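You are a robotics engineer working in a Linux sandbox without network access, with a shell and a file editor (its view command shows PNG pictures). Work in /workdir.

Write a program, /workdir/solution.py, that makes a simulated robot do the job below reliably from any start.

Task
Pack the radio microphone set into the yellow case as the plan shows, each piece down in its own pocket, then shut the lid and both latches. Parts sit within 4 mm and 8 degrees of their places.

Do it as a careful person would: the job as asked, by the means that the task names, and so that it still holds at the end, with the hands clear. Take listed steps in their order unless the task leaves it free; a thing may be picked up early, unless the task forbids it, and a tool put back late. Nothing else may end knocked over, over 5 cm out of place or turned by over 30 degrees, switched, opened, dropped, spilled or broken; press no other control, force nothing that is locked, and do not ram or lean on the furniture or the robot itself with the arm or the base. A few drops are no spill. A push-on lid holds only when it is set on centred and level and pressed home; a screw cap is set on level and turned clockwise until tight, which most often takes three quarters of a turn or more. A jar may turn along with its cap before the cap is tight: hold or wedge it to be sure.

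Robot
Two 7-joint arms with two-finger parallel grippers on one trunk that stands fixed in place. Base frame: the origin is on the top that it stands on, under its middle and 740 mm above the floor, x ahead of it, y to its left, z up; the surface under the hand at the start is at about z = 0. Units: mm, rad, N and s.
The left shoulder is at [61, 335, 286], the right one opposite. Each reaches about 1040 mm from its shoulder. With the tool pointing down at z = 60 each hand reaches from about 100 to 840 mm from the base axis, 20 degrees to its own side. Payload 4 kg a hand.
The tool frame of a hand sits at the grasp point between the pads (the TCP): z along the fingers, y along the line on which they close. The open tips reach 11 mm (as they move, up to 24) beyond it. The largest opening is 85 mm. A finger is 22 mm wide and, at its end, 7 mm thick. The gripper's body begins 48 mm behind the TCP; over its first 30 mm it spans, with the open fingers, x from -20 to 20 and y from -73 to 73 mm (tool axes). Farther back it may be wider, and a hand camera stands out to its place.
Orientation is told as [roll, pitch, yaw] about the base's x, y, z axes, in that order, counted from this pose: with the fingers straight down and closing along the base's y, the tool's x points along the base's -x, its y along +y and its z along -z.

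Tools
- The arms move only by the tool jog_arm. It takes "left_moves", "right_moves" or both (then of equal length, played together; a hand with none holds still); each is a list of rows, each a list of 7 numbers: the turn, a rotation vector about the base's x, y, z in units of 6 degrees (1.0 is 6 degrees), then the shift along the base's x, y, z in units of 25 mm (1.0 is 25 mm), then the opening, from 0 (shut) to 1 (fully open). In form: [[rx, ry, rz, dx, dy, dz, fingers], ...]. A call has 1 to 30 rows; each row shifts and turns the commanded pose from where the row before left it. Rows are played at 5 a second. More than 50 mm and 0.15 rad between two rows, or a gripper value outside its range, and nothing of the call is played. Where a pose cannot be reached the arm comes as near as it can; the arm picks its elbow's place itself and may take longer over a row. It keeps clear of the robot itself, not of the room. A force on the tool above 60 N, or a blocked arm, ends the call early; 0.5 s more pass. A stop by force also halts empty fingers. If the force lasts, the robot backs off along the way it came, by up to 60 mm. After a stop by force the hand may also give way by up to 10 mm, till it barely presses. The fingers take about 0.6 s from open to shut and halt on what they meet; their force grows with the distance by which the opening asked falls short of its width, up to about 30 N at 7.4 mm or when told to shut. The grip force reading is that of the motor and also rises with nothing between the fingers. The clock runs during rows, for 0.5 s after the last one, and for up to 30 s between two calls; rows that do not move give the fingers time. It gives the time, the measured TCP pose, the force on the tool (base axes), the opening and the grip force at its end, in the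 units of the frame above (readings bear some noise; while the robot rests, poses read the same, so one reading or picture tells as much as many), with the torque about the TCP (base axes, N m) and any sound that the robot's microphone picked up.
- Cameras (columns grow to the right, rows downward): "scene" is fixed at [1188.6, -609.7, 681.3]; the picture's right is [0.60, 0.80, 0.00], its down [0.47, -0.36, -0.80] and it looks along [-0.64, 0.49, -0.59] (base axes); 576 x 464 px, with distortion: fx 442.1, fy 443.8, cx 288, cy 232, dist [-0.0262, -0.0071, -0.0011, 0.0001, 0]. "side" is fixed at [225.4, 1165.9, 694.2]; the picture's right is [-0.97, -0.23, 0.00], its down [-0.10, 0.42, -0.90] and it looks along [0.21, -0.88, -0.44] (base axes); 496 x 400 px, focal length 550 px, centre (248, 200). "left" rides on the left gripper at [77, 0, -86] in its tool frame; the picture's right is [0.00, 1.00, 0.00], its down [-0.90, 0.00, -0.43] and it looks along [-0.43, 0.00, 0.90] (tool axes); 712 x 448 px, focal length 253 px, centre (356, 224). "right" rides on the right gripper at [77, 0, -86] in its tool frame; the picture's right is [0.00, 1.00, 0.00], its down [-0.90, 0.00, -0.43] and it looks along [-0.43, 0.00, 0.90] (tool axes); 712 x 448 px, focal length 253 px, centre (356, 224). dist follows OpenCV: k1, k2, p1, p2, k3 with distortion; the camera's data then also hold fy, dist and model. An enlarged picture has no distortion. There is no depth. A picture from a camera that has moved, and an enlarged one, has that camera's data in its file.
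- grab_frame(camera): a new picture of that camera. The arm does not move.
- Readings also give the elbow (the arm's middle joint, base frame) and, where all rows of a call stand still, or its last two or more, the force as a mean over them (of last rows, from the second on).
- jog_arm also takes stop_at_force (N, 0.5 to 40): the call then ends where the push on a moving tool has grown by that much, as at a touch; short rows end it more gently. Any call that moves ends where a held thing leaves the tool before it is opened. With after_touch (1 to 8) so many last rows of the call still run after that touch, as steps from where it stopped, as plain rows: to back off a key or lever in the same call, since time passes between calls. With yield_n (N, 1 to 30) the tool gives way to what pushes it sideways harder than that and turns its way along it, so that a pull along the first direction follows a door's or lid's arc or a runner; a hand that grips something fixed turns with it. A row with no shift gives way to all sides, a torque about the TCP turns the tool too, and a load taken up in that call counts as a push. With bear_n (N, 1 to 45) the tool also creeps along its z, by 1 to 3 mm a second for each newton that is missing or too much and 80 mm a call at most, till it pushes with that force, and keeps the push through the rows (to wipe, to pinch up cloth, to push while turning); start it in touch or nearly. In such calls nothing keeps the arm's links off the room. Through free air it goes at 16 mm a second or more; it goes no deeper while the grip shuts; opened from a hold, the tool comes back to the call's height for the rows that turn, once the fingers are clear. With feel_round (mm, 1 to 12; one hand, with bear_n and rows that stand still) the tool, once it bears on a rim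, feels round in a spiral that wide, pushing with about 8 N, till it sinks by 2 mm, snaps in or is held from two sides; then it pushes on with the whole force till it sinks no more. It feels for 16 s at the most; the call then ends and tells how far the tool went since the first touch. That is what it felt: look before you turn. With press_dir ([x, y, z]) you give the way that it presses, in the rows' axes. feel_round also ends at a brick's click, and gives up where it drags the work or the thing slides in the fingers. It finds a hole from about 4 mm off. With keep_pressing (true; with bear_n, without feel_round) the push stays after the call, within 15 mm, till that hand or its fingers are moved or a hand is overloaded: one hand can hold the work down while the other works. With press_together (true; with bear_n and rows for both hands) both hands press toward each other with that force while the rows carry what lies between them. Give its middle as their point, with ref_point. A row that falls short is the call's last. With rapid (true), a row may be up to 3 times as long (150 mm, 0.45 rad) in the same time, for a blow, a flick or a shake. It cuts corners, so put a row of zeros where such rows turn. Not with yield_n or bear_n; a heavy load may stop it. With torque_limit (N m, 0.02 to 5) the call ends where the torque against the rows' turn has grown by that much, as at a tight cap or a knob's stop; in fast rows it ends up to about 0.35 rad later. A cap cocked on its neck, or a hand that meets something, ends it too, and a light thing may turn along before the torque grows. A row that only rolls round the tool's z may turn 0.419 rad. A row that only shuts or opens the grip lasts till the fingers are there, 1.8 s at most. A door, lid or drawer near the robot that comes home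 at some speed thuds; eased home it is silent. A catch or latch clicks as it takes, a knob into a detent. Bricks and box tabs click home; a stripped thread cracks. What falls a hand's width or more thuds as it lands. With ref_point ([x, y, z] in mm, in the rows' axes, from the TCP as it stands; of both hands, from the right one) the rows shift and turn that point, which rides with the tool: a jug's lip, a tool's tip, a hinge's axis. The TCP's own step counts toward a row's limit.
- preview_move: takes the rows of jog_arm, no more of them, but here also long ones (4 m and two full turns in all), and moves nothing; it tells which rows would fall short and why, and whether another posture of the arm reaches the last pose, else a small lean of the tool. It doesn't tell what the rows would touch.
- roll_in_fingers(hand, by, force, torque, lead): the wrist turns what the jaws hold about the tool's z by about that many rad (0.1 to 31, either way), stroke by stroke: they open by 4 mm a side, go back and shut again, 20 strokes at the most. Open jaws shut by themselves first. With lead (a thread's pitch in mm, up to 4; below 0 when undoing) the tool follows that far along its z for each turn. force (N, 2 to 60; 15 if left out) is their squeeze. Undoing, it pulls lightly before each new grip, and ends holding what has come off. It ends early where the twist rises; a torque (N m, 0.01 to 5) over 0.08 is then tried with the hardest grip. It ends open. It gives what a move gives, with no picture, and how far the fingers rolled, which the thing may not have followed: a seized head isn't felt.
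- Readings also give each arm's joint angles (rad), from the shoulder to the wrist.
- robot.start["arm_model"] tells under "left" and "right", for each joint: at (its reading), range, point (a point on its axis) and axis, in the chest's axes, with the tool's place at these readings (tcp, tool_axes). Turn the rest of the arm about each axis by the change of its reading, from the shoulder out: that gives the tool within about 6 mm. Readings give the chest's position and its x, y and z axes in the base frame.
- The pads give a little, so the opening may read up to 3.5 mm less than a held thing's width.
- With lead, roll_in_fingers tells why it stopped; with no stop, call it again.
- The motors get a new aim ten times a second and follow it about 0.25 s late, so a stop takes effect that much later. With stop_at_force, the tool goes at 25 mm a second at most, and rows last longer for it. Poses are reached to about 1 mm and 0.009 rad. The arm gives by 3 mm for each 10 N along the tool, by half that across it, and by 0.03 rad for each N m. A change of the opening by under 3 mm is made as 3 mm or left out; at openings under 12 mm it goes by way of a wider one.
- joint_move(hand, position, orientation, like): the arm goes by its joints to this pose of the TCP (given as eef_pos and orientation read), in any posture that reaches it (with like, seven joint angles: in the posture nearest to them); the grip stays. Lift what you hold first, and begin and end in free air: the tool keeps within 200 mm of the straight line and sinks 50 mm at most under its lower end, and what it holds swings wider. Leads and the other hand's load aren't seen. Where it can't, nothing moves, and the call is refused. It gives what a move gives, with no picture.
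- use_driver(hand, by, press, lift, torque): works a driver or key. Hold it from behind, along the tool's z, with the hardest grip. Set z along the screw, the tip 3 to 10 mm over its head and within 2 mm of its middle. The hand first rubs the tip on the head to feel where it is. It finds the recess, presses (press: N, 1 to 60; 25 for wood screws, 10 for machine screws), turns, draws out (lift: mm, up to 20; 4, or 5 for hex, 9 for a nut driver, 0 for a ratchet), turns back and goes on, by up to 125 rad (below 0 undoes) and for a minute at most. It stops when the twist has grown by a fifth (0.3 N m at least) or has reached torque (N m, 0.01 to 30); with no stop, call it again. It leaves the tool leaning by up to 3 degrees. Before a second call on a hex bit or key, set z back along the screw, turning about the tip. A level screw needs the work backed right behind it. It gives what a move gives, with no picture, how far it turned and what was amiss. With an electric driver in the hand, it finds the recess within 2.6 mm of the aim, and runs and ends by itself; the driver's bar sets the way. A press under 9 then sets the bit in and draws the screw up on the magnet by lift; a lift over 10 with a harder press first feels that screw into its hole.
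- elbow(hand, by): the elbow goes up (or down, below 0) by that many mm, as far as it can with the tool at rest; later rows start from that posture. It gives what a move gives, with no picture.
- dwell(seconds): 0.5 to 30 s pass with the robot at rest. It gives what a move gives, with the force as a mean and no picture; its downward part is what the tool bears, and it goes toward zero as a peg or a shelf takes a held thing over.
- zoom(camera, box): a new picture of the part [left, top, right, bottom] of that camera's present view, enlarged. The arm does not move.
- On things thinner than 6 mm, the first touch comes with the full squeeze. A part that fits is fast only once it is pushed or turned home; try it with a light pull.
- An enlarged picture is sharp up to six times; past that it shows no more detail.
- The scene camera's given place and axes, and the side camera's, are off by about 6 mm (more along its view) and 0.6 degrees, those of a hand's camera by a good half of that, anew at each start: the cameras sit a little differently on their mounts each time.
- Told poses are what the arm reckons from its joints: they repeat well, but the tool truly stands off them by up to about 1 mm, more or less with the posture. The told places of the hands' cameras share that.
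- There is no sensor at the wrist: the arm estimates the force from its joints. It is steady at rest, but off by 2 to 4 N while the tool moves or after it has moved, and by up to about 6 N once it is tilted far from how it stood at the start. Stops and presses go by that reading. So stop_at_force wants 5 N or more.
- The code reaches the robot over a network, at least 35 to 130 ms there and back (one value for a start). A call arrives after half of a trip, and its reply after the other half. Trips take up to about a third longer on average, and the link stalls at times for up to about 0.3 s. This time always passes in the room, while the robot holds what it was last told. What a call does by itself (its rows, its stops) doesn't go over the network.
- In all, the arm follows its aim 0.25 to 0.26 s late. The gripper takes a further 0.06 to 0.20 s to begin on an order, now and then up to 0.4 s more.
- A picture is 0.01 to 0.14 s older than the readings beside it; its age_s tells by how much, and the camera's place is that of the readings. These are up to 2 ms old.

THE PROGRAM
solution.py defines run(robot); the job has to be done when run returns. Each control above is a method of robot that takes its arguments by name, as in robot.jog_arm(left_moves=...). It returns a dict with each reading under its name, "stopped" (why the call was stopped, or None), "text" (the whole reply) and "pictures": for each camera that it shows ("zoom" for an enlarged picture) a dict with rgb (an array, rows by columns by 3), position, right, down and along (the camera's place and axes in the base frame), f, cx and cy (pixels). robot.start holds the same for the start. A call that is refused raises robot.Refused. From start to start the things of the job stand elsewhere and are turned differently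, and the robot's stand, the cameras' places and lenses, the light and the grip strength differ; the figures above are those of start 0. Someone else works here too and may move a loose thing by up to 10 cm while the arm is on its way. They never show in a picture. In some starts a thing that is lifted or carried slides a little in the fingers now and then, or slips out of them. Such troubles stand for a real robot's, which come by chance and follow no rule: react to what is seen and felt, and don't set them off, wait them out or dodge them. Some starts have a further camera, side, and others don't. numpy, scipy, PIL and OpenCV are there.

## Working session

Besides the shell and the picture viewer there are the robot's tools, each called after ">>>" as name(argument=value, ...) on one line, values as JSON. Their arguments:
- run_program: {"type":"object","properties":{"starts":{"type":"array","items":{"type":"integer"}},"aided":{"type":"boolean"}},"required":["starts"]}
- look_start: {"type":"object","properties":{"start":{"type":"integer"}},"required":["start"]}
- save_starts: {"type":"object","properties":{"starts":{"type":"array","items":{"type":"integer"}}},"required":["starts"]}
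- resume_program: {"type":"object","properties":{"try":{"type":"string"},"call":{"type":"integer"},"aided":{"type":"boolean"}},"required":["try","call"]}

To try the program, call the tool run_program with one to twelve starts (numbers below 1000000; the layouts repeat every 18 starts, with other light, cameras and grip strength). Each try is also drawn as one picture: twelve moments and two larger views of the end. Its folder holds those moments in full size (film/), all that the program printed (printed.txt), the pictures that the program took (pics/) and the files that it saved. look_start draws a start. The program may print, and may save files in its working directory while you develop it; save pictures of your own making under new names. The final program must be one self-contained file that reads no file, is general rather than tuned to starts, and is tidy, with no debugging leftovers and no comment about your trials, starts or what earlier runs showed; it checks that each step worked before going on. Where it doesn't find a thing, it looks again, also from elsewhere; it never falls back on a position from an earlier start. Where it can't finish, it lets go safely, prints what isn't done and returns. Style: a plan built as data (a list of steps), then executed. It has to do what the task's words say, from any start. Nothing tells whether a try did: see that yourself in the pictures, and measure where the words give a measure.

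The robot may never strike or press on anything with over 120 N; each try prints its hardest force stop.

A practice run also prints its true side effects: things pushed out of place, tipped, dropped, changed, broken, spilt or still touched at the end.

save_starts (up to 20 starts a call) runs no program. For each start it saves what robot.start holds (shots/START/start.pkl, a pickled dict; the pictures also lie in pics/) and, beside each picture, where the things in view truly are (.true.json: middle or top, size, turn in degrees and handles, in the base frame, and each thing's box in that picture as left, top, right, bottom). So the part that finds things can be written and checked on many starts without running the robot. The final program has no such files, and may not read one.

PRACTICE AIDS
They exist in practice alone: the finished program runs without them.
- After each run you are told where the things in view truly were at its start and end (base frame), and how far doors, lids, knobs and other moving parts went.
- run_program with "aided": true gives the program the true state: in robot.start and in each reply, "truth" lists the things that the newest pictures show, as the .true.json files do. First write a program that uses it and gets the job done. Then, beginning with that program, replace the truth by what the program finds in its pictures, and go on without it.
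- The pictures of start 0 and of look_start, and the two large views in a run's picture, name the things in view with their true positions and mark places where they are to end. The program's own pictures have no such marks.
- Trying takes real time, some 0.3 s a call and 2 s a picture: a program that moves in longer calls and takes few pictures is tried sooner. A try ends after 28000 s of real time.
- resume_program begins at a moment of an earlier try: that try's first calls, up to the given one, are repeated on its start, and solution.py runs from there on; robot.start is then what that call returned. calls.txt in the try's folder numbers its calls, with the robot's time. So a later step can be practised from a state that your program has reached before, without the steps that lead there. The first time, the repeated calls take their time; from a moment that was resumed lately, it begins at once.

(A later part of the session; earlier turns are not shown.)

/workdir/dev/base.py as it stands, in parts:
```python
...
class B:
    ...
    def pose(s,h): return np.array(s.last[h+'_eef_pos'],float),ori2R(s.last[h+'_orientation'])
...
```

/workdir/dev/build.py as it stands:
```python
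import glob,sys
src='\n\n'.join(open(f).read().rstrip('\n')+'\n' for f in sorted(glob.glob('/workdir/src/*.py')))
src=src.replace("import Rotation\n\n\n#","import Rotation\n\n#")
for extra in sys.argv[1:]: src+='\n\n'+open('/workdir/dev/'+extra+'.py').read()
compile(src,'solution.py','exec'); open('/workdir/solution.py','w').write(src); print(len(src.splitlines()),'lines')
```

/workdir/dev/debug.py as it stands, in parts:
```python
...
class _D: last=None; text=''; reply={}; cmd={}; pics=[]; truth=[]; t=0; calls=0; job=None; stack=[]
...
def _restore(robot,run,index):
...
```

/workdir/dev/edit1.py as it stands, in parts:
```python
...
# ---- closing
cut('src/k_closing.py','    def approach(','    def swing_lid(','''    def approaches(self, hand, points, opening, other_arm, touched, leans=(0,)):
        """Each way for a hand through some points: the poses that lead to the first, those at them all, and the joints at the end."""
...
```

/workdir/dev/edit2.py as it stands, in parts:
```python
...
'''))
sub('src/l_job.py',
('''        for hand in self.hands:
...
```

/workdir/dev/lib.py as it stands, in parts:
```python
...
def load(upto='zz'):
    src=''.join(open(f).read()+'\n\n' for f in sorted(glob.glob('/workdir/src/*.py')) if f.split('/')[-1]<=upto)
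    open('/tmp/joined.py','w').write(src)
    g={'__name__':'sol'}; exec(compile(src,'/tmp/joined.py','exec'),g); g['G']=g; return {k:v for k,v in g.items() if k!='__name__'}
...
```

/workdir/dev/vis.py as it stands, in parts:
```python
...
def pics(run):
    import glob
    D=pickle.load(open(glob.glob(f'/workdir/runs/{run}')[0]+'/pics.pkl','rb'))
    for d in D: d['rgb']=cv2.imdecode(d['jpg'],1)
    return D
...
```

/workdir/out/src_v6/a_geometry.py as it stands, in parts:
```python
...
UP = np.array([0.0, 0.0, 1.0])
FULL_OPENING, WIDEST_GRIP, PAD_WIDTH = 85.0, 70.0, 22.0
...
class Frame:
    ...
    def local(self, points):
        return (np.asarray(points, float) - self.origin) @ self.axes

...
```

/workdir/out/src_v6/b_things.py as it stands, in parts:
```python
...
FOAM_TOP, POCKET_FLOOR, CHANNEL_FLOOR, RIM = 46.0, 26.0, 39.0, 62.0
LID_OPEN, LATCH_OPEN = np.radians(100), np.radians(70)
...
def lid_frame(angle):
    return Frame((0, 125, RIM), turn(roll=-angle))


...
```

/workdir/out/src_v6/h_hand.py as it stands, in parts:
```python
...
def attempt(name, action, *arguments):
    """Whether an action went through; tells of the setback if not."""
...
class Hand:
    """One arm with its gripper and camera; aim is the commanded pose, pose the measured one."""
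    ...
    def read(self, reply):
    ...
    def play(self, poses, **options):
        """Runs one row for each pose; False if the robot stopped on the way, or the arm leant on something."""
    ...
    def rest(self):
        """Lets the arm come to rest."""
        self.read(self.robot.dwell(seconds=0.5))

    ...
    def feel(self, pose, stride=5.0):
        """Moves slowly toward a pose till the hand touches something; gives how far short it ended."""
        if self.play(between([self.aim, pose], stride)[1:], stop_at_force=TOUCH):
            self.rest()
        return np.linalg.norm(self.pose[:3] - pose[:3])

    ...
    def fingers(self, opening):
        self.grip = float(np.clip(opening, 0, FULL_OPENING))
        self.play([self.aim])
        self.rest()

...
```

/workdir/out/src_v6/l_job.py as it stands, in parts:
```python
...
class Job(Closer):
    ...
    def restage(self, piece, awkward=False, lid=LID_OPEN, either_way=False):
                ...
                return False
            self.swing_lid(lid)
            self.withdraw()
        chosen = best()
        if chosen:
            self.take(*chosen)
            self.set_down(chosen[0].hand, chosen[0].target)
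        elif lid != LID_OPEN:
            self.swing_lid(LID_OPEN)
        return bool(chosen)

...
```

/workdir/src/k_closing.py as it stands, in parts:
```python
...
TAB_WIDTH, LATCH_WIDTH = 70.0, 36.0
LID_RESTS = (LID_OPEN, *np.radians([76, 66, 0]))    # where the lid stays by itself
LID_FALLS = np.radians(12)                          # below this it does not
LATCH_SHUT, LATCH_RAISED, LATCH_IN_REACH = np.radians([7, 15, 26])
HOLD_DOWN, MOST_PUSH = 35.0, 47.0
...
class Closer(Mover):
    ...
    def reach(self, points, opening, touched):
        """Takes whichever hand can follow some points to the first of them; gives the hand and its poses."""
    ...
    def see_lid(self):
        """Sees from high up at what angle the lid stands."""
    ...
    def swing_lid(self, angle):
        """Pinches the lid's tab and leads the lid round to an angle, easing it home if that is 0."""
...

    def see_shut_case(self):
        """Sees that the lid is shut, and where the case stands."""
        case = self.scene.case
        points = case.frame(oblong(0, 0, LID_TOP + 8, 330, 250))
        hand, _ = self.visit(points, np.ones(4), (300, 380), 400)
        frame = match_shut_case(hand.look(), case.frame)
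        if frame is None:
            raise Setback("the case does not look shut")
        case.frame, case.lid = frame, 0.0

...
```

>>> run_program(starts=[195,188,198,140,141,193], aided=true)

```text
start 195: the program ran to its end; ended at 367 s after 235 calls; force stops 0; side effects: none; picture: runs/047_start195/film.png
truly, at the start (base frame, mm): yellow case middle [400.0, -98.0, 31.0], turned 135.0 degrees; radio receiver middle [506.0, -346.0, 32.0], turned -81.0 degrees; mains adapter middle [176.0, 40.0, 28.0], turned -4.0 degrees; lapel tin middle [41.0, 195.0, 26.0], turned -4.0 degrees; red belt pack middle [250.0, 80.0, 33.0], turned -177.0 degrees; blue belt pack middle [616.0, -468.0, 33.0], turned -61.0 degrees; spare cell middle [720.0, -172.0, 29.0], turned -130.0 degrees; spare cell middle [111.0, 89.0, 29.0], turned 3.0 degrees; windshield middle [632.0, -93.0, 30.0], turned 63.0 degrees; windshield middle [419.0, 145.0, 30.0], turned -55.0 degrees; red vocal microphone middle [669.0, -318.0, 19.0], turned -45.0 degrees; blue vocal microphone middle [248.0, 215.0, 19.0], turned 138.0 degrees; yellow case lid middle [271.0, -226.0, 183.0], turned to 100.0 degrees (shut 0.0, open 100.0); yellow case right latch middle [450.0, 92.0, 23.0], turned to 70.0 degrees (shut 0.0, open 70.0); yellow case left latch middle [591.0, -49.0, 23.0], turned to 70.0 degrees (shut 0.0, open 70.0); packing plan middle [438.0, -599.0, 133.0], turned 138.0 degrees
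truly, at the end (base frame, mm): yellow case middle [400.0, -98.0, 31.0], turned 135.0 degrees; radio receiver middle [506.0, -346.0, 32.0], turned -81.0 degrees; mains adapter middle [176.0, 40.0, 28.0], turned -4.0 degrees; lapel tin middle [41.0, 195.0, 26.0], turned -4.0 degrees; red belt pack middle [250.0, 80.0, 33.0], turned -177.0 degrees; blue belt pack middle [616.0, -468.0, 33.0], turned -61.0 degrees; spare cell middle [720.0, -172.0, 29.0], turned -130.0 degrees; spare cell middle [111.0, 89.0, 29.0], turned 3.0 degrees; windshield middle [632.0, -93.0, 30.0], turned 63.0 degrees; windshield middle [419.0, 145.0, 30.0], turned -55.0 degrees; red vocal microphone middle [669.0, -318.0, 19.0], turned -45.0 degrees; blue vocal microphone middle [248.0, 215.0, 19.0], turned 138.0 degrees; yellow case lid middle [279.0, -218.0, 188.0], turned to 94.5 degrees (shut 0.0, open 100.0)
truly, parts that move: yellow case lid turns from 0 (shut) to 100 (open) degrees: 100 at the start, -0 to 100 on the way, 94.5 at the end; yellow case right latch turns from 0 (shut) to 70 (open) degrees: 70 at the start, 70 to 70 on the way, 70 at the end; yellow case left latch turns from 0 (shut) to 70 (open) degrees: 70 at the start, 70 to 70 on the way, 70 at the end
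to 100
   #22 score 0.69 seen 100.0 true 100.0
   #23 score 0.40 seen 100.0 true 100.0
to 93
   #24 score 0.61 seen 92.5 true 92.8
   #25 score 0.60 seen 92.5 true 92.8
to 80
   #26 score 0.81 seen 79.5 true 79.4
   #27 score 0.83 seen 79.5 true 79.4
to 62
   #28 score 0.86 seen 61.0 true 60.8
   #29 score 0.78 seen 61.5 true 60.8
to 40
   #30 score 0.93 seen 0.0 true -0.0
   #31 score 0.92 seen 0.5 true -0.0
to 20
   #32 score 0.91 seen 0.0 true -0.0
swing: the fingers missed the lid's tab
   #33 score 0.92 seen 0.5 true -0.0
   #34 score 0.90 seen 0.0 true -0.0
to 0
   #35 score 0.89 seen 1.0 true -0.0
   #36 score 0.92 seen 0.0 true -0.0
to 100
   #37 score 0.72 seen 94.5 true 94.5
swing: the lid did not go all the way
   #38 score 0.66 seen 94.5 true 94.5
   #39 score 0.63 seen 94.5 true 94.5

start 188: the program ran to its end; ended at 459 s after 250 calls; force stops 0; side effects: none; picture: runs/047_start188/film.png
truly, at the start (base frame, mm): yellow case middle [388.0, -81.0, 31.0], turned 140.0 degrees; radio receiver middle [543.0, -430.0, 32.0], turned -69.0 degrees; mains adapter middle [140.0, 116.0, 28.0], turned -152.0 degrees; lapel tin middle [300.0, 141.0, 26.0], turned 131.0 degrees; red belt pack middle [148.0, 239.0, 33.0], turned -149.0 degrees; blue belt pack middle [320.0, -365.0, 33.0], turned 60.0 degrees; spare cell middle [722.0, -265.0, 29.0], turned 35.0 degrees; spare cell middle [165.0, 9.0, 29.0], turned -114.0 degrees; windshield middle [636.0, -364.0, 30.0], turned -48.0 degrees; windshield middle [8.0, 192.0, 30.0], turned 158.0 degrees; red vocal microphone middle [748.0, -182.0, 19.0], turned -40.0 degrees; blue vocal microphone middle [279.0, 271.0, 19.0], turned 127.0 degrees; yellow case lid middle [271.0,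 -221.0, 183.0], turned to 100.0 degrees (shut 0.0, open 100.0); yellow case right latch middle [420.0, 113.0, 23.0], turned to 70.0 degrees (shut 0.0, open 70.0); yellow case left latch middle [574.0, -16.0, 23.0], turned to 70.0 degrees (shut 0.0, open 70.0); packing plan middle [449.0, -604.0, 133.0], turned 131.0 degrees
truly, at the end (base frame, mm): yellow case middle [388.0, -82.0, 31.0], turned 140.0 degrees; radio receiver middle [543.0, -430.0, 32.0], turned -69.0 degrees; mains adapter middle [140.0, 116.0, 28.0], turned -152.0 degrees; lapel tin middle [300.0, 141.0, 26.0], turned 131.0 degrees; red belt pack middle [148.0, 239.0, 33.0], turned -149.0 degrees; blue belt pack middle [320.0, -365.0, 33.0], turned 60.0 degrees; spare cell middle [722.0, -265.0, 29.0], turned 35.0 degrees; spare cell middle [165.0, 9.0, 29.0], turned -114.0 degrees; windshield middle [636.0, -364.0, 30.0], turned -48.0 degrees; windshield middle [8.0, 192.0, 30.0], turned 158.0 degrees; red vocal microphone middle [748.0, -182.0, 19.0], turned -40.0 degrees; blue vocal microphone middle [279.0, 271.0, 19.0], turned 127.0 degrees; yellow case lid middle [277.0, -212.0, 188.0], turned to 94.6 degrees (shut 0.0, open 100.0)
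truly, parts that move: yellow case lid turns from 0 (shut) to 100 (open) degrees: 100 at the start, -0 to 100 on the way, 94.6 at the end; yellow case right latch turns from 0 (shut) to 70 (open) degrees: 70 at the start, 70 to 70 on the way, 70 at the end; yellow case left latch turns from 0 (shut) to 70 (open) degrees: 70 at the start, 70 to 70 on the way, 70 at the end
to 100
   #22 score 0.82 seen 100.0 true 100.0
   #23 score 0.58 seen 100.0 true 100.0
to 93
   #24 score 0.63 seen 93.0 true 92.8
   #25 score 0.57 seen 92.5 true 92.8
to 80
   #26 score 0.84 seen 79.5 true 79.4
   #27 score 0.82 seen 79.5 true 79.4
to 62
   #28 score 0.83 seen 61.0 true 60.9
   #29 score 0.88 seen 61.0 true 60.9
to 40
   #30 score 0.91 seen 0.5 true -0.0
   #31 score 0.94 seen 0.0 true -0.0
to 20
   #32 score 0.93 seen 0.0 true -0.0
swing: the fingers missed the lid's tab
   #33 score 0.93 seen 0.0 true -0.0
   #34 score 0.94 seen 0.0 true -0.0
to 0
   #35 score 0.92 seen 0.0 true -0.0
   #36 score 0.94 seen 0.5 true -0.0
to 100
   #37 score 0.68 seen 95.0 true 94.6
swing: the lid did not go all the way
   #38 score 0.70 seen 95.0 true 94.6
   #39 score 0.61 seen 94.5 true 94.6

start 198: the program ran to its end; ended at 376 s after 231 calls; force stops 0; side effects: none; picture: runs/047_start198/film.png
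truly, at the start (base frame, mm): yellow case middle [400.0, -103.0, 31.0], turned 127.0 degrees; radio receiver middle [580.0, -452.0, 32.0], turned 132.0 degrees; mains adapter middle [127.0, 70.0, 28.0], turned 66.0 degrees; lapel tin middle [161.0, -148.0, 26.0], turned 93.0 degrees; red belt pack middle [420.0, 153.0, 33.0], turned 131.0 degrees; blue belt pack middle [654.0, -235.0, 33.0], turned 28.0 degrees; spare cell middle [858.0, -301.0, 29.0], turned 42.0 degrees; spare cell middle [286.0, 151.0, 29.0], turned 6.0 degrees; windshield middle [531.0, -335.0, 30.0], turned -28.0 degrees; windshield middle [234.0, 108.0, 30.0], turned 117.0 degrees; red vocal microphone middle [748.0, -190.0, 19.0], turned -42.0 degrees; blue vocal microphone middle [309.0, 256.0, 19.0], turned 135.0 degrees; packing plan middle [452.0, -555.0, 133.0], turned 135.0 degrees; yellow case right latch middle [476.0, 78.0, 23.0], turned to 70.0 degrees (shut 0.0, open 70.0); yellow case lid middle [254.0, -213.0, 183.0], turned to 100.0 degrees (shut 0.0, open 100.0); yellow case left latch middle [595.0, -82.0, 23.0], turned to 70.0 degrees (shut 0.0, open 70.0)
truly, at the end (base frame, mm): yellow case middle [399.0, -104.0, 31.0], turned 127.0 degrees; radio receiver middle [580.0, -452.0, 32.0], turned 132.0 degrees; mains adapter middle [127.0, 70.0, 28.0], turned 66.0 degrees; lapel tin middle [161.0, -148.0, 26.0], turned 93.0 degrees; red belt pack middle [420.0, 153.0, 33.0], turned 131.0 degrees; blue belt pack middle [654.0, -235.0, 33.0], turned 28.0 degrees; spare cell middle [858.0, -301.0, 29.0], turned 42.0 degrees; spare cell middle [286.0, 151.0, 29.0], turned 6.0 degrees; windshield middle [531.0, -335.0, 30.0], turned -28.0 degrees; windshield middle [234.0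, 108.0, 30.0], turned 117.0 degrees; red vocal microphone middle [748.0, -190.0, 19.0], turned -42.0 degrees; blue vocal microphone middle [309.0, 256.0, 19.0], turned 135.0 degrees; yellow case lid middle [261.0, -206.0, 188.0], turned to 94.9 degrees (shut 0.0, open 100.0); yellow case right latch middle [476.0, 78.0, 23.0], turned to 70.0 degrees (shut 0.0, open 70.0)
truly, parts that move: yellow case right latch turns from 0 (shut) to 70 (open) degrees: 70 at the start, 70 to 70 on the way, 70 at the end; yellow case lid turns from 0 (shut) to 100 (open) degrees: 100 at the start, -0 to 100 on the way, 94.9 at the end; yellow case left latch turns from 0 (shut) to 70 (open) degrees: 70 at the start, 70 to 70 on the way, 70 at the end
to 100
   #24 score 0.57 seen 100.0 true 100.0
   #25 score 0.59 seen 100.0 true 100.0
to 93
   #26 score 0.67 seen 93.0 true 93.0
   #27 score 0.62 seen 92.5 true 93.0
to 80
   #28 score 0.63 seen 80.0 true 79.6
   #29 score 0.54 seen 79.5 true 79.6
to 62
   #30 score 0.89 seen 61.0 true 61.0
   #31 score 0.82 seen 61.0 true 61.0
to 40
   #32 score 0.93 seen 0.0 true -0.0
   #33 score 0.93 seen 0.5 true -0.0
to 20
   #34 score 0.94 seen 0.5 true -0.0
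swing: the fingers missed the lid's tab
   #35 score 0.94 seen 0.0 true -0.0
   #36 score 0.93 seen 0.5 true -0.0
to 0
   #37 score 0.91 seen 0.5 true -0.0
   #38 score 0.93 seen 0.5 true -0.0
to 100
   #39 score 0.72 seen 95.0 true 94.9
swing: the lid did not go all the way
   #40 score 0.71 seen 95.0 true 94.9
   #41 score 0.54 seen 95.0 true 94.9

start 140: the program ran to its end; ended at 419 s after 246 calls; force stops 0; side effects: none; picture: runs/047_start140/film.png
truly, at the start (base frame, mm): yellow case middle [444.0, -124.0, 31.0], turned 139.0 degrees; radio receiver middle [830.0, -438.0, 32.0], turned 60.0 degrees; mains adapter middle [221.0, 27.0, 28.0], turned 20.0 degrees; lapel tin middle [113.0, 93.0, 26.0], turned 152.0 degrees; red belt pack middle [319.0, 94.0, 33.0], turned -100.0 degrees; blue belt pack middle [613.0, -306.0, 33.0], turned 37.0 degrees; spare cell middle [555.0, -453.0, 29.0], turned 74.0 degrees; windshield middle [785.0, -367.0, 30.0], turned 106.0 degrees; windshield middle [211.0, 133.0, 30.0], turned 179.0 degrees; red vocal microphone middle [785.0, -241.0, 19.0], turned -46.0 degrees; blue vocal microphone middle [340.0, 225.0, 19.0], turned 132.0 degrees; yellow case lid middle [326.0, -263.0, 183.0], turned to 100.0 degrees (shut 0.0, open 100.0); yellow case right latch middle [478.0, 70.0, 23.0], turned to 70.0 degrees (shut 0.0, open 70.0); packing plan middle [458.0, -648.0, 133.0], turned 134.0 degrees; yellow case left latch middle [630.0, -60.0, 23.0], turned to 70.0 degrees (shut 0.0, open 70.0)
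truly, at the end (base frame, mm): yellow case middle [443.0, -125.0, 31.0], turned 139.0 degrees; radio receiver middle [830.0, -438.0, 32.0], turned 60.0 degrees; mains adapter middle [221.0, 27.0, 28.0], turned 20.0 degrees; lapel tin middle [113.0, 93.0, 26.0], turned 152.0 degrees; red belt pack middle [319.0, 94.0, 33.0], turned -100.0 degrees; blue belt pack middle [613.0, -306.0, 33.0], turned 37.0 degrees; spare cell middle [555.0, -453.0, 29.0], turned 74.0 degrees; spare cell middle [175.0, -190.0, 29.0], turned -24.0 degrees; windshield middle [785.0, -367.0, 30.0], turned 106.0 degrees; windshield middle [211.0, 133.0, 30.0], turned 179.0 degrees; red vocal microphone middle [785.0, -241.0, 19.0], turned -46.0 degrees; blue vocal microphone middle [340.0, 225.0, 19.0], turned 132.0 degrees; yellow case lid middle [331.0, -254.0, 188.0], turned to 94.9 degrees (shut 0.0, open 100.0); yellow case right latch middle [478.0, 69.0, 23.0], turned to 70.0 degrees (shut 0.0, open 70.0); yellow case left latch middle [629.0, -62.0, 23.0], turned to 70.0 degrees (shut 0.0, open 70.0)
truly, parts that move: yellow case lid turns from 0 (shut) to 100 (open) degrees: 100 at the start, -0 to 100 on the way, 94.9 at the end; yellow case right latch turns from 0 (shut) to 70 (open) degrees: 70 at the start, 70 to 70 on the way, 70 at the end; yellow case left latch turns from 0 (shut) to 70 (open) degrees: 70 at the start, 70 to 70 on the way, 70 at the end
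to 100
   #25 score 0.66 seen 100.0 true 100.0
   #26 score 0.65 seen 100.0 true 100.0
to 93
   #27 score 0.63 seen 93.5 true 93.3
   #28 score 0.92 seen 93.5 true 93.3
to 80
   #29 score 0.81 seen 80.5 true 80.0
   #30 score 0.86 seen 80.0 true 80.0
to 62
   #31 score 0.88 seen 62.0 true 61.5
   #32 score 0.85 seen 62.0 true 61.5
to 40
   #33 score 0.94 seen 0.0 true -0.0
   #34 score 0.92 seen 0.0 true -0.0
to 20
   #35 score 0.92 seen 0.5 true -0.0
swing: the fingers missed the lid's tab
   #36 score 0.92 seen 0.0 true -0.0
   #37 score 0.91 seen 0.5 true -0.0
to 0
   #38 score 0.93 seen 0.0 true -0.0
   #39 score 0.93 seen 0.0 true -0.0
to 100
   #40 score 0.68 seen 95.5 true 94.9
swing: the lid did not go all the way
   #41 score 0.64 seen 95.5 true 94.9
   #42 score 0.34 seen 94.5 true 94.9

start 141: the program ran to its end; ended at 411 s after 237 calls; force stops 0; side effects: none; picture: runs/047_start141/film.png
truly, at the start (base frame, mm): yellow case middle [400.0, -98.0, 31.0], turned 135.0 degrees; radio receiver middle [506.0, -346.0, 32.0], turned -81.0 degrees; mains adapter middle [176.0, 40.0, 28.0], turned -4.0 degrees; lapel tin middle [41.0, 195.0, 26.0], turned -4.0 degrees; red belt pack middle [250.0, 80.0, 33.0], turned -177.0 degrees; blue belt pack middle [616.0, -468.0, 33.0], turned -61.0 degrees; spare cell middle [720.0, -172.0, 29.0], turned -130.0 degrees; spare cell middle [111.0, 89.0, 29.0], turned 3.0 degrees; windshield middle [632.0, -93.0, 30.0], turned 63.0 degrees; windshield middle [419.0, 145.0, 30.0], turned -55.0 degrees; red vocal microphone middle [669.0, -318.0, 19.0], turned -45.0 degrees; blue vocal microphone middle [248.0, 215.0, 19.0], turned 138.0 degrees; yellow case lid middle [271.0, -226.0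, 183.0], turned to 100.0 degrees (shut 0.0, open 100.0); yellow case right latch middle [450.0, 92.0, 23.0], turned to 70.0 degrees (shut 0.0, open 70.0); yellow case left latch middle [591.0, -49.0, 23.0], turned to 70.0 degrees (shut 0.0, open 70.0)
truly, at the end (base frame, mm): yellow case middle [400.0, -99.0, 31.0], turned 135.0 degrees; radio receiver middle [506.0, -346.0, 32.0], turned -81.0 degrees; mains adapter middle [176.0, 40.0, 28.0], turned -4.0 degrees; lapel tin middle [41.0, 195.0, 26.0], turned -4.0 degrees; red belt pack middle [250.0, 80.0, 33.0], turned -177.0 degrees; blue belt pack middle [616.0, -468.0, 33.0], turned -61.0 degrees; spare cell middle [720.0, -172.0, 29.0], turned -130.0 degrees; spare cell middle [111.0, 89.0, 29.0], turned 3.0 degrees; windshield middle [632.0, -93.0, 30.0], turned 63.0 degrees; windshield middle [419.0, 145.0, 30.0], turned -55.0 degrees; red vocal microphone middle [669.0, -318.0, 19.0], turned -45.0 degrees; blue vocal microphone middle [248.0, 215.0, 19.0], turned 138.0 degrees; yellow case lid middle [279.0, -220.0, 188.0], turned to 94.9 degrees (shut 0.0, open 100.0); yellow case right latch middle [448.0, 92.0, 23.0], turned to 70.0 degrees (shut 0.0, open 70.0); yellow case left latch middle [590.0, -49.0, 23.0], turned to 70.0 degrees (shut 0.0, open 70.0)
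truly, parts that move: yellow case lid turns from 0 (shut) to 100 (open) degrees: 100 at the start, -0 to 100 on the way, 94.9 at the end; yellow case right latch turns from 0 (shut) to 70 (open) degrees: 70 at the start, 70 to 70 on the way, 70 at the end; yellow case left latch turns from 0 (shut) to 70 (open) degrees: 70 at the start, 70 to 70 on the way, 70 at the end
to 100
   #24 score 0.35 seen 100.0 true 100.0
   #25 score 0.57 seen 100.0 true 100.0
to 93
   #26 score 0.61 seen 92.5 true 92.9
   #27 score 0.63 seen 93.0 true 92.9
to 80
   #28 score 0.87 seen 79.5 true 79.5
   #29 score 0.90 seen 79.5 true 79.5
to 62
   #30 score 0.80 seen 61.0 true 60.9
   #31 score 0.84 seen 60.5 true 60.9
to 40
   #32 score 0.94 seen 0.5 true -0.0
   #33 score 0.93 seen 0.5 true -0.0
to 20
   #34 score 0.93 seen 1.0 true -0.0
swing: the fingers missed the lid's tab
   #35 score 0.94 seen 0.5 true -0.0
   #36 score 0.90 seen 1.0 true -0.0
to 0
   #37 score 0.94 seen 0.0 true -0.0
   #38 score 0.94 seen 0.5 true -0.0
to 100
   #39 score 0.65 seen 95.0 true 94.9
swing: the lid did not go all the way
   #40 score 0.61 seen 95.0 true 94.9
   #41 score 0.58 seen 95.0 true 94.9

start 193: the program ran to its end; ended at 384 s after 240 calls; force stops 0; side effects: none; picture: runs/047_start193/film.png
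truly, at the start (base frame, mm): yellow case middle [415.0, -100.0, 31.0], turned 135.0 degrees; radio receiver middle [637.0, -330.0, 32.0], turned -131.0 degrees; mains adapter middle [143.0, 279.0, 28.0], turned -116.0 degrees; lapel tin middle [141.0, 48.0, 26.0], turned -72.0 degrees; red belt pack middle [233.0, 50.0, 33.0], turned -44.0 degrees; blue belt pack middle [753.0, -410.0, 33.0], turned -170.0 degrees; spare cell middle [496.0, -314.0, 29.0], turned 161.0 degrees; spare cell middle [189.0, -41.0, 29.0], turned -131.0 degrees; windshield middle [559.0, 3.0, 30.0], turned -12.0 degrees; windshield middle [82.0, 129.0, 30.0], turned -133.0 degrees; red vocal microphone middle [741.0, -209.0, 19.0], turned -61.0 degrees; blue vocal microphone middle [281.0, 182.0, 19.0], turned 124.0 degrees; yellow case lid middle [285.0, -228.0, 183.0], turned to 100.0 degrees (shut 0.0, open 100.0); yellow case right latch middle [465.0, 90.0, 23.0], turned to 70.0 degrees (shut 0.0, open 70.0); packing plan middle [418.0, -498.0, 133.0], turned 127.0 degrees; yellow case left latch middle [606.0, -52.0, 23.0], turned to 70.0 degrees (shut 0.0, open 70.0)
truly, at the end (base frame, mm): yellow case middle [414.0, -100.0, 31.0], turned 135.0 degrees; radio receiver middle [637.0, -330.0, 32.0], turned -131.0 degrees; mains adapter middle [143.0, 279.0, 28.0], turned -116.0 degrees; lapel tin middle [141.0, 48.0, 26.0], turned -72.0 degrees; red belt pack middle [233.0, 50.0, 33.0], turned -44.0 degrees; blue belt pack middle [753.0, -410.0, 33.0], turned -170.0 degrees; spare cell middle [496.0, -314.0, 29.0], turned 161.0 degrees; spare cell middle [189.0, -41.0, 29.0], turned -131.0 degrees; windshield middle [559.0, 3.0, 30.0], turned -12.0 degrees; windshield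 middle [82.0, 129.0, 30.0], turned -133.0 degrees; red vocal microphone middle [741.0, -209.0, 19.0], turned -61.0 degrees; blue vocal microphone middle [281.0, 182.0, 19.0], turned 124.0 degrees; yellow case lid middle [291.0, -222.0, 187.0], turned to 96.0 degrees (shut 0.0, open 100.0); yellow case right latch middle [465.0, 90.0, 23.0], turned to 70.0 degrees (shut 0.0, open 70.0)
truly, parts that move: yellow case lid turns from 0 (shut) to 100 (open) degrees: 100 at the start, -0 to 100 on the way, 96 at the end; yellow case right latch turns from 0 (shut) to 70 (open) degrees: 70 at the start, 70 to 70 on the way, 70 at the end; yellow case left latch turns from 0 (shut) to 70 (open) degrees: 70 at the start, 70 to 70 on the way, 70 at the end
to 100
   #26 score 0.42 seen 100.0 true 100.0
   #27 score 0.49 seen 100.0 true 100.0
to 93
   #28 score 0.59 seen 93.0 true 92.9
   #29 score 0.60 seen 93.0 true 92.9
to 80
   #30 score 0.80 seen 80.0 true 79.6
   #31 score 0.87 seen 80.0 true 79.6
to 62
   #32 score 0.86 seen 61.5 true 61.3
   #33 score 0.85 seen 61.5 true 61.3
to 40
   #34 score 0.94 seen 0.0 true -0.0
   #35 score 0.94 seen 0.0 true -0.0
to 20
   #36 score 0.91 seen 0.0 true -0.0
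swing: the fingers missed the lid's tab
   #37 score 0.92 seen 0.0 true -0.0
   #38 score 0.94 seen 0.0 true -0.0
to 0
   #39 score 0.90 seen 0.5 true -0.0
   #40 score 0.92 seen 0.0 true -0.0
to 100
   #41 score 0.87 seen 96.0 true 96.0
swing: the lid did not go all the way
   #42 score 0.65 seen 96.5 true 96.0
   #43 score 0.43 seen 97.0 true 96.0
```

```bash
cd /workdir && tail -22 runs/047_start195/moves.txt | cut -c1-230; cat > dev/ex14.py <<'E'
def _lid(): return next((t['now'] for t in _D.truth if t['name']=='yellow case lid'),None)
def _run(robot):
    j=_restore(robot,'047_start195',36); case=j.scene.case; case.lid=0.0
    points = [lid_frame(a)((0, -269.6, 26)) + 7 * UP for a in np.linspace(0, LID_OPEN, 31)]
    hand, (above, *arc, _) = j.reach([points[0] + 45 * UP, *points, points[-1] + 45 * UP], FULL_OPENING, "lid")
    hand.feel(arc[0]); hand.fingers(TAB_WIDTH-6); print(hand.opening,hand.squeeze)
    for i in range(1,31,3):
        ok=hand.play(arc[i:i+3]); hand.rest(); robot.grab_frame(camera='scene')
        _, y, z = case.frame.local(hand.pose[:3])
        print(i,ok,f'hand {np.degrees(np.arctan2(z - RIM - 7, 125 - y) - np.arctan2(26, 269.6)):.1f} r {np.hypot(z-RIM-7,125-y):.1f} lid {_lid()}',hand.opening,hand.squeeze,hand.force,hand.stopped)
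E
python dev/build.py debug ex14; python - <<'E'
import pickle
d=pickle.load(open('/workdir/runs/047_start195/pics.pkl','rb')); print(d[36]['call'])
E
```

```text
179 291.9 jog_arm right 30 pos [445.3 -53.3 307.8] err [ 0.7 -1.1 -1.5] open 84.8 F [-0.4, 0.9, 0.6] {} None ['swing_lid']
180 292.9 jog_arm right 2 pos [446.3 -53.  306.8] err [ 1.  -1.1 -1.1] open 84.8 F [-0.4, 0.7, 0.2] {} None ['swing_lid']
182 296.2 jog_arm right 9 pos [446.1 -52.3 261.3] err [ 0.9 -0.9 -2. ] open 84.8 F [-1.1, -1.0, 1.6] {'stop_at_force': 8.0} None ['feel']
184 298.4 jog_arm right 1 pos [446.5 -51.7 261.6] err [ 1.3 -0.3 -1.7] open 64.0 F [-1.5, -1.3, 1.1] {} None ['fingers']
186 300.6 jog_arm right 1 pos [446.5 -51.6 261.7] err [ 1.3 -0.2 -1.6] open 84.8 F [-1.4, -1.2, 1.0] {} None ['fingers']
188 302.8 jog_arm right 3 pos [446.7 -51.8 306.8] err [ 1.5 -0.4 -1.5] open 84.8 F [0.1, -0.8, -1.1] {} None ['swing_lid']
191 305.9 jog_arm right 7 pos [ 318.6 -113.1  426.9] err [ 0.8 -0.7 -1.9] open 84.8 F [0.2, 0.2, -0.6] {} None ['visit']
195 310.1 jog_arm right 11 pos [387.  -93.1 421.4] err [ 0.8 -0.2 -1.3] open 84.8 F [-1.3, 0.0, 0.9] {} None ['visit']
199 312.7 jog_arm right 3 pos [ 385.2 -151.5  421.8] err [ 0.6  0.3 -0.4] open 84.8 F [-0.1, 2.1, 1.8] {} None ['visit']
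203 317.1 jog_arm right 12 pos [428.3 -89.  414.2] err [ 0.9  0.2 -2.2] open 84.8 F [-1.3, -1.2, 1.0] {} None ['visit']
207 325.1 jog_arm right 30 pos [409.3 -85.2 386.8] err [ 1.  -0.7 -1.3] open 84.8 F [1.4, 1.0, 0.0] {} None ['visit']
208 326.5 jog_arm right 4 pos [408.7 -84.9 385.8] err [ 1.2 -0.6 -1.2] open 84.8 F [-0.7, 0.0, 0.5] {} None ['visit']
212 334.5 jog_arm right 30 pos [501.5   2.8 142.7] err [ 0.8 -0.4 -1.7] open 84.8 F [-0.7, -1.2, -0.3] {} None ['swing_lid']
213 335.4 jog_arm right 2 pos [502.7   3.5 140. ] err [ 0.9 -0.7 -1.6] open 84.8 F [-0.5, -0.6, 0.5] {} None ['swing_lid']
215 339.0 jog_arm right 10 pos [502.4   4.1  95. ] err [ 0.3 -0.3 -1.6] open 84.8 F [0.2, 0.6, 2.5] {'stop_at_force': 8.0} None ['feel']
217 341.2 jog_arm right 1 pos [502.5   4.1  94.9] err [ 0.4 -0.3 -1.7] open 70.0 F [0.7, -0.5, 2.2] {} None ['fingers']
219 348.1 jog_arm right 30 pos [ 290.2 -207.6  338.4] err [30.9 28.8  6.8] open 62.4 F [0.4, 0.2, 1.6] {} stopped in row 28 (right hand): the held thing left the tool; the commanded pose is now the measured one ['swing_lid']
220 349.1 jog_arm right 1 pos [ 290.1 -207.8  338.3] err [-0.1 -0.2 -0.1] open 85.2 F [0.2, 0.1, 1.4] {} None ['fingers']
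222 351.3 jog_arm right 3 pos [ 290.1 -207.8  383.7] err [-0.1 -0.2  0.3] open 85.2 F [-1.2, -0.5, -0.4] {} None ['swing_lid']
225 354.2 jog_arm right 6 pos [ 322.3 -160.7  422.2] err [-0.2 -0.5  1.3] open 85.2 F [-0.6, 0.1, -1.0] {} None ['visit']
229 358.6 jog_arm right 12 pos [ 384.2 -205.8  426.5] err [-0.2  0.   0.7] open 85.2 F [-1.5, -0.5, 0.6] {} None ['visit']
233 365.8 jog_arm right 26 pos [ 341.  -167.6  385.5] err [-0.3 -0.3  0.4] open 85.2 F [0.5, 0.2, 1.3] {} None ['visit']
2663 lines
210
```

>>> resume_program(try="047_start195", call=210, aided=true)

```text
start 195: the program ran to its end; ended at 365 s after 39 calls; force stops 0; side effects: mic case lid is still touched; picture: runs/048_start195/film.png
truly, at the start (base frame, mm): yellow case middle [400.0, -98.0, 31.0], turned 135.0 degrees; radio receiver middle [506.0, -346.0, 32.0], turned -81.0 degrees; mains adapter middle [176.0, 40.0, 28.0], turned -4.0 degrees; lapel tin middle [41.0, 195.0, 26.0], turned -4.0 degrees; red belt pack middle [250.0, 80.0, 33.0], turned -177.0 degrees; blue belt pack middle [616.0, -468.0, 33.0], turned -61.0 degrees; spare cell middle [720.0, -172.0, 29.0], turned -130.0 degrees; spare cell middle [111.0, 89.0, 29.0], turned 3.0 degrees; windshield middle [632.0, -93.0, 30.0], turned 63.0 degrees; windshield middle [419.0, 145.0, 30.0], turned -55.0 degrees; red vocal microphone middle [669.0, -318.0, 19.0], turned -45.0 degrees; blue vocal microphone middle [248.0, 215.0, 19.0], turned 138.0 degrees; yellow case lid middle [271.0, -226.0, 183.0], turned to 100.0 degrees (shut 0.0, open 100.0); yellow case right latch middle [450.0, 92.0, 23.0], turned to 70.0 degrees (shut 0.0, open 70.0); yellow case left latch middle [591.0, -49.0,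 23.0], turned to 70.0 degrees (shut 0.0, open 70.0); packing plan middle [438.0, -599.0, 133.0], turned 138.0 degrees
truly, at the end (base frame, mm): yellow case middle [399.0, -99.0, 37.0], turned 135.0 degrees; radio receiver middle [506.0, -346.0, 32.0], turned -81.0 degrees; mains adapter middle [176.0, 40.0, 28.0], turned -4.0 degrees; lapel tin middle [41.0, 195.0, 26.0], turned -4.0 degrees; red belt pack middle [250.0, 80.0, 33.0], turned -177.0 degrees; blue belt pack middle [616.0, -468.0, 33.0], turned -61.0 degrees; spare cell middle [720.0, -172.0, 29.0], turned -130.0 degrees; spare cell middle [111.0, 89.0, 29.0], turned 3.0 degrees; windshield middle [632.0, -93.0, 30.0], turned 63.0 degrees; windshield middle [419.0, 145.0, 30.0], turned -55.0 degrees; red vocal microphone middle [669.0, -318.0, 19.0], turned -45.0 degrees; blue vocal microphone middle [248.0, 215.0, 19.0], turned 138.0 degrees; yellow case lid middle [264.0, -232.0, 181.0], turned to 100.0 degrees (shut 0.0, open 100.0)
truly, parts that move: yellow case lid turns from 0 (shut) to 100 (open) degrees: 100 at the start, -0 to 100 on the way, 100 at the end; yellow case right latch turns from 0 (shut) to 70 (open) degrees: 70 at the start, 70 to 70 on the way, 70 at the end; yellow case left latch turns from 0 (shut) to 70 (open) degrees: 70 at the start, 70 to 70 on the way, 70 at the end
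70.0 17.6
1 True hand 10.3 r 271.9 lid 10.5 70.0 17.8 [ 2.8  0.7 -2.4] None
4 True hand 20.3 r 272.1 lid 21.0 70.0 17.9 [ 4.3  2.2 -0.7] None
7 True hand 30.2 r 271.9 lid 31.4 70.0 17.3 [ 2.   1.4 -0.1] None
10 True hand 40.2 r 271.5 lid 41.9 70.0 17.3 [ 1.4 -0.8 -0.7] None
13 True hand 50.1 r 270.8 lid 52.2 70.0 17.3 [-0.9 -1.8 -5.3] None
16 True hand 60.2 r 269.9 lid 62.7 70.0 18.2 [-1.9  0.1 -8.4] None
19 True hand 70.1 r 271.3 lid 73.6 70.0 18.0 [-1.7 -2.1 -9.3] None
22 True hand 80.0 r 271.8 lid 84.1 69.6 18.4 [ -0.5   0.2 -10.4] None
25 False hand 89.9 r 271.7 lid 93.5 62.8 0.1 [0.  0.7 0. ] None
28 True hand 99.4 r 272.4 lid 100.0 63.2 1.4 [5.9 4.  4.9] None
```

```bash
cd /workdir && python - <<'E'
p='src/k_closing.py'
s=open(p).read()
s=s.replace('''LID_RESTS = (LID_OPEN, *np.radians([76, 66, 0]))    # where the lid stays by itself
LID_FALLS = np.radians(12)                          # below this it does not
''','''LID_MIDWAY, LID_FALLS = np.radians([66, 30])            # the lid still stays up by itself at the one, and not at the other
LID_RESTS = (LID_OPEN, np.radians(76), LID_MIDWAY, 0.0)
''')
s=s.replace('''        _, y, z = case.frame.local(hand.pose[:3])
        reached = np.arctan2(z - RIM - 7, 125 - y) - np.arctan2(26, 269.6)
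        case.lid = angle if through else reached * (reached > LID_FALLS)
''','''        _, y, z = case.frame.local(hand.pose[:3])
        case.lid = angle if through else np.arctan2(z - RIM - 7, 125 - y) - np.arctan2(26, 269.6)
''')
s=s.replace('''    def see_shut_case(self):''','''    def open_lid(self):
        """Opens the lid wide; from shut it takes a new grip midway, or the tab would roll out of the fingers."""
        if self.scene.case.lid < LID_FALLS:
            self.swing_lid(LID_MIDWAY)
            self.see_lid()
        self.swing_lid(LID_OPEN)

    def see_shut_case(self):''')
open(p,'w').write(s)
p='src/l_job.py'
s=open(p).read()
print(s.count('self.swing_lid(LID_OPEN)'))
s=s.replace('self.swing_lid(LID_OPEN)','self.open_lid()')
open(p,'w').write(s)
E
cat > dev/ex14.py <<'E'
def _lid(): return [(t.get('now'),t['centre'],t.get('tilt')) for t in _D.truth if t['name'] in('yellow case lid','yellow case')]
_la=lid_angle
def lid_angle(p,c):
    r=_la(p,c); print(f'   #{p.index} score {r[0]:.2f} seen {np.degrees(r[1]):.1f} true {_lid()}'); return r
_fi=Hand.fingers
def _fi2(h,o):
    if o>80: h.robot.grab_frame(camera='scene'); print('  before release',h.opening,h.squeeze,h.force,_lid())
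    _fi(h,o)
Hand.fingers=_fi2
def _run(robot):
    j=_restore(robot,'047_start195',36); case=j.scene.case; case.lid=0.0
    print('open',attempt('open',j.open_lid)); j.see_lid(); case.lid=LID_OPEN
    for a in LID_RESTS[1:]:
        print('to',np.degrees(a),attempt('swing',j.swing_lid,a))
        print('open',attempt('open',j.open_lid)); j.see_lid(); case.lid=LID_OPEN
    print('shut',attempt('shut',j.shut_lid))
E
python dev/build.py debug ex14
```

```text
2
2675 lines
```

>>> resume_program(try="047_start195", call=210, aided=true)

```text
start 195: the program ran to its end; ended at 605 s after 178 calls; force stops 0; side effects: none; picture: runs/049_start195/film.png
truly, at the start (base frame, mm): yellow case middle [400.0, -98.0, 31.0], turned 135.0 degrees; radio receiver middle [506.0, -346.0, 32.0], turned -81.0 degrees; mains adapter middle [176.0, 40.0, 28.0], turned -4.0 degrees; lapel tin middle [41.0, 195.0, 26.0], turned -4.0 degrees; red belt pack middle [250.0, 80.0, 33.0], turned -177.0 degrees; blue belt pack middle [616.0, -468.0, 33.0], turned -61.0 degrees; spare cell middle [720.0, -172.0, 29.0], turned -130.0 degrees; spare cell middle [111.0, 89.0, 29.0], turned 3.0 degrees; windshield middle [632.0, -93.0, 30.0], turned 63.0 degrees; windshield middle [419.0, 145.0, 30.0], turned -55.0 degrees; red vocal microphone middle [669.0, -318.0, 19.0], turned -45.0 degrees; blue vocal microphone middle [248.0, 215.0, 19.0], turned 138.0 degrees; yellow case lid middle [271.0, -226.0, 183.0], turned to 100.0 degrees (shut 0.0, open 100.0); yellow case right latch middle [450.0, 92.0, 23.0], turned to 70.0 degrees (shut 0.0, open 70.0); yellow case left latch middle [591.0, -49.0, 23.0], turned to 70.0 degrees (shut 0.0, open 70.0); packing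 plan middle [438.0, -599.0, 133.0], turned 138.0 degrees
truly, at the end (base frame, mm): yellow case middle [400.0, -98.0, 31.0], turned 135.0 degrees; radio receiver middle [506.0, -346.0, 32.0], turned -81.0 degrees; mains adapter middle [176.0, 40.0, 28.0], turned -4.0 degrees; lapel tin middle [41.0, 195.0, 26.0], turned -4.0 degrees; red belt pack middle [250.0, 80.0, 33.0], turned -177.0 degrees; blue belt pack middle [616.0, -468.0, 33.0], turned -61.0 degrees; spare cell middle [720.0, -172.0, 29.0], turned -130.0 degrees; spare cell middle [111.0, 89.0, 29.0], turned 3.0 degrees; windshield middle [632.0, -93.0, 30.0], turned 63.0 degrees; windshield middle [419.0, 145.0, 30.0], turned -55.0 degrees; red vocal microphone middle [669.0, -318.0, 19.0], turned -45.0 degrees; blue vocal microphone middle [248.0, 215.0, 19.0], turned 138.0 degrees; yellow case lid middle [404.0, -94.0, 98.0], turned to -0.0 degrees (shut 0.0, open 100.0); yellow case left latch middle [591.0, -50.0, 23.0], turned to 70.0 degrees (shut 0.0, open 70.0); yellow case right latch middle [451.0, 92.0, 23.0], turned to 70.0 degrees (shut 0.0, open 70.0)
truly, parts that move: yellow case lid turns from 0 (shut) to 100 (open) degrees: 100 at the start, -0 to 100 on the way, -0 at the end; yellow case right latch turns from 0 (shut) to 70 (open) degrees: 70 at the start, 70 to 70 on the way, 70 at the end; yellow case left latch turns from 0 (shut) to 70 (open) degrees: 70 at the start, 70 to 70 on the way, 70 at the end
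  before release 70.0 17.5 [-1.8  2.6 -4.9] [(None, [400.0, -98.0, 31.0], 0), (68.5, [322.0, -176.0, 196.0], None)]
   #0 score 0.85 seen 68.5 true [(None, [400.0, -98.0, 31.0], 0), (68.6, [322.0, -176.0, 196.0], None)]
  before release 70.0 18.1 [ 5.6  6.3 -2.4] [(None, [400.0, -98.0, 32.0], 0), (100.0, [270.0, -228.0, 183.0], None)]
open True
   #1 score 0.52 seen 100.0 true [(None, [400.0, -98.0, 31.0], 0), (99.9, [271.0, -227.0, 184.0], None)]
  before release 70.0 17.8 [-1.7 -3.1 -1.8] [(None, [400.0, -98.0, 31.0], 0), (75.3, [310.0, -188.0, 196.0], None)]
to 76.0 True
  before release 70.0 18.5 [1.6 0.7 4.1] [(None, [400.0, -98.0, 31.0], 0), (100.0, [271.0, -227.0, 183.0], None)]
open True
   #2 score 0.56 seen 100.0 true [(None, [400.0, -98.0, 31.0], 0), (100.0, [271.0, -227.0, 183.0], None)]
  before release 70.0 18.1 [-1.4 -2.   0.2] [(None, [400.0, -98.0, 31.0], 0), (65.2, [327.0, -171.0, 195.0], None)]
to 66.0 True
  before release 70.0 18.4 [ 3.5 -0.3  3.3] [(None, [400.0, -98.0, 31.0], 0), (100.0, [271.0, -227.0, 183.0], None)]
open True
   #3 score 0.65 seen 100.0 true [(None, [400.0, -98.0, 31.0], 0), (100.0, [271.0, -227.0, 183.0], None)]
  before release 70.0 18.7 [-0.7 -2.5  2.6] [(None, [400.0, -98.0, 31.0], 0), (-0.0, [404.0, -95.0, 98.0], None)]
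to 0.0 True
  before release 70.0 18.5 [-0.7  1.5 -9.9] [(None, [400.0, -98.0, 31.0], 0), (69.1, [321.0, -177.0, 196.0], None)]
   #4 score 0.80 seen 69.5 true [(None, [400.0, -98.0, 31.0], 0), (69.1, [321.0, -177.0, 196.0], None)]
  before release 70.0 18.3 [ 4.1  7.5 -1.4] [(None, [400.0, -98.0, 31.0], 0), (100.0, [270.0, -226.0, 183.0], None)]
open True
   #5 score 0.41 seen 100.0 true [(None, [400.0, -98.0, 31.0], 0), (100.0, [270.0, -227.0, 183.0], None)]
  before release 70.0 18.0 [-4.5 -0.7  1.1] [(None, [400.0, -98.0, 31.0], 0), (-0.0, [404.0, -94.0, 98.0], None)]
shut True
```

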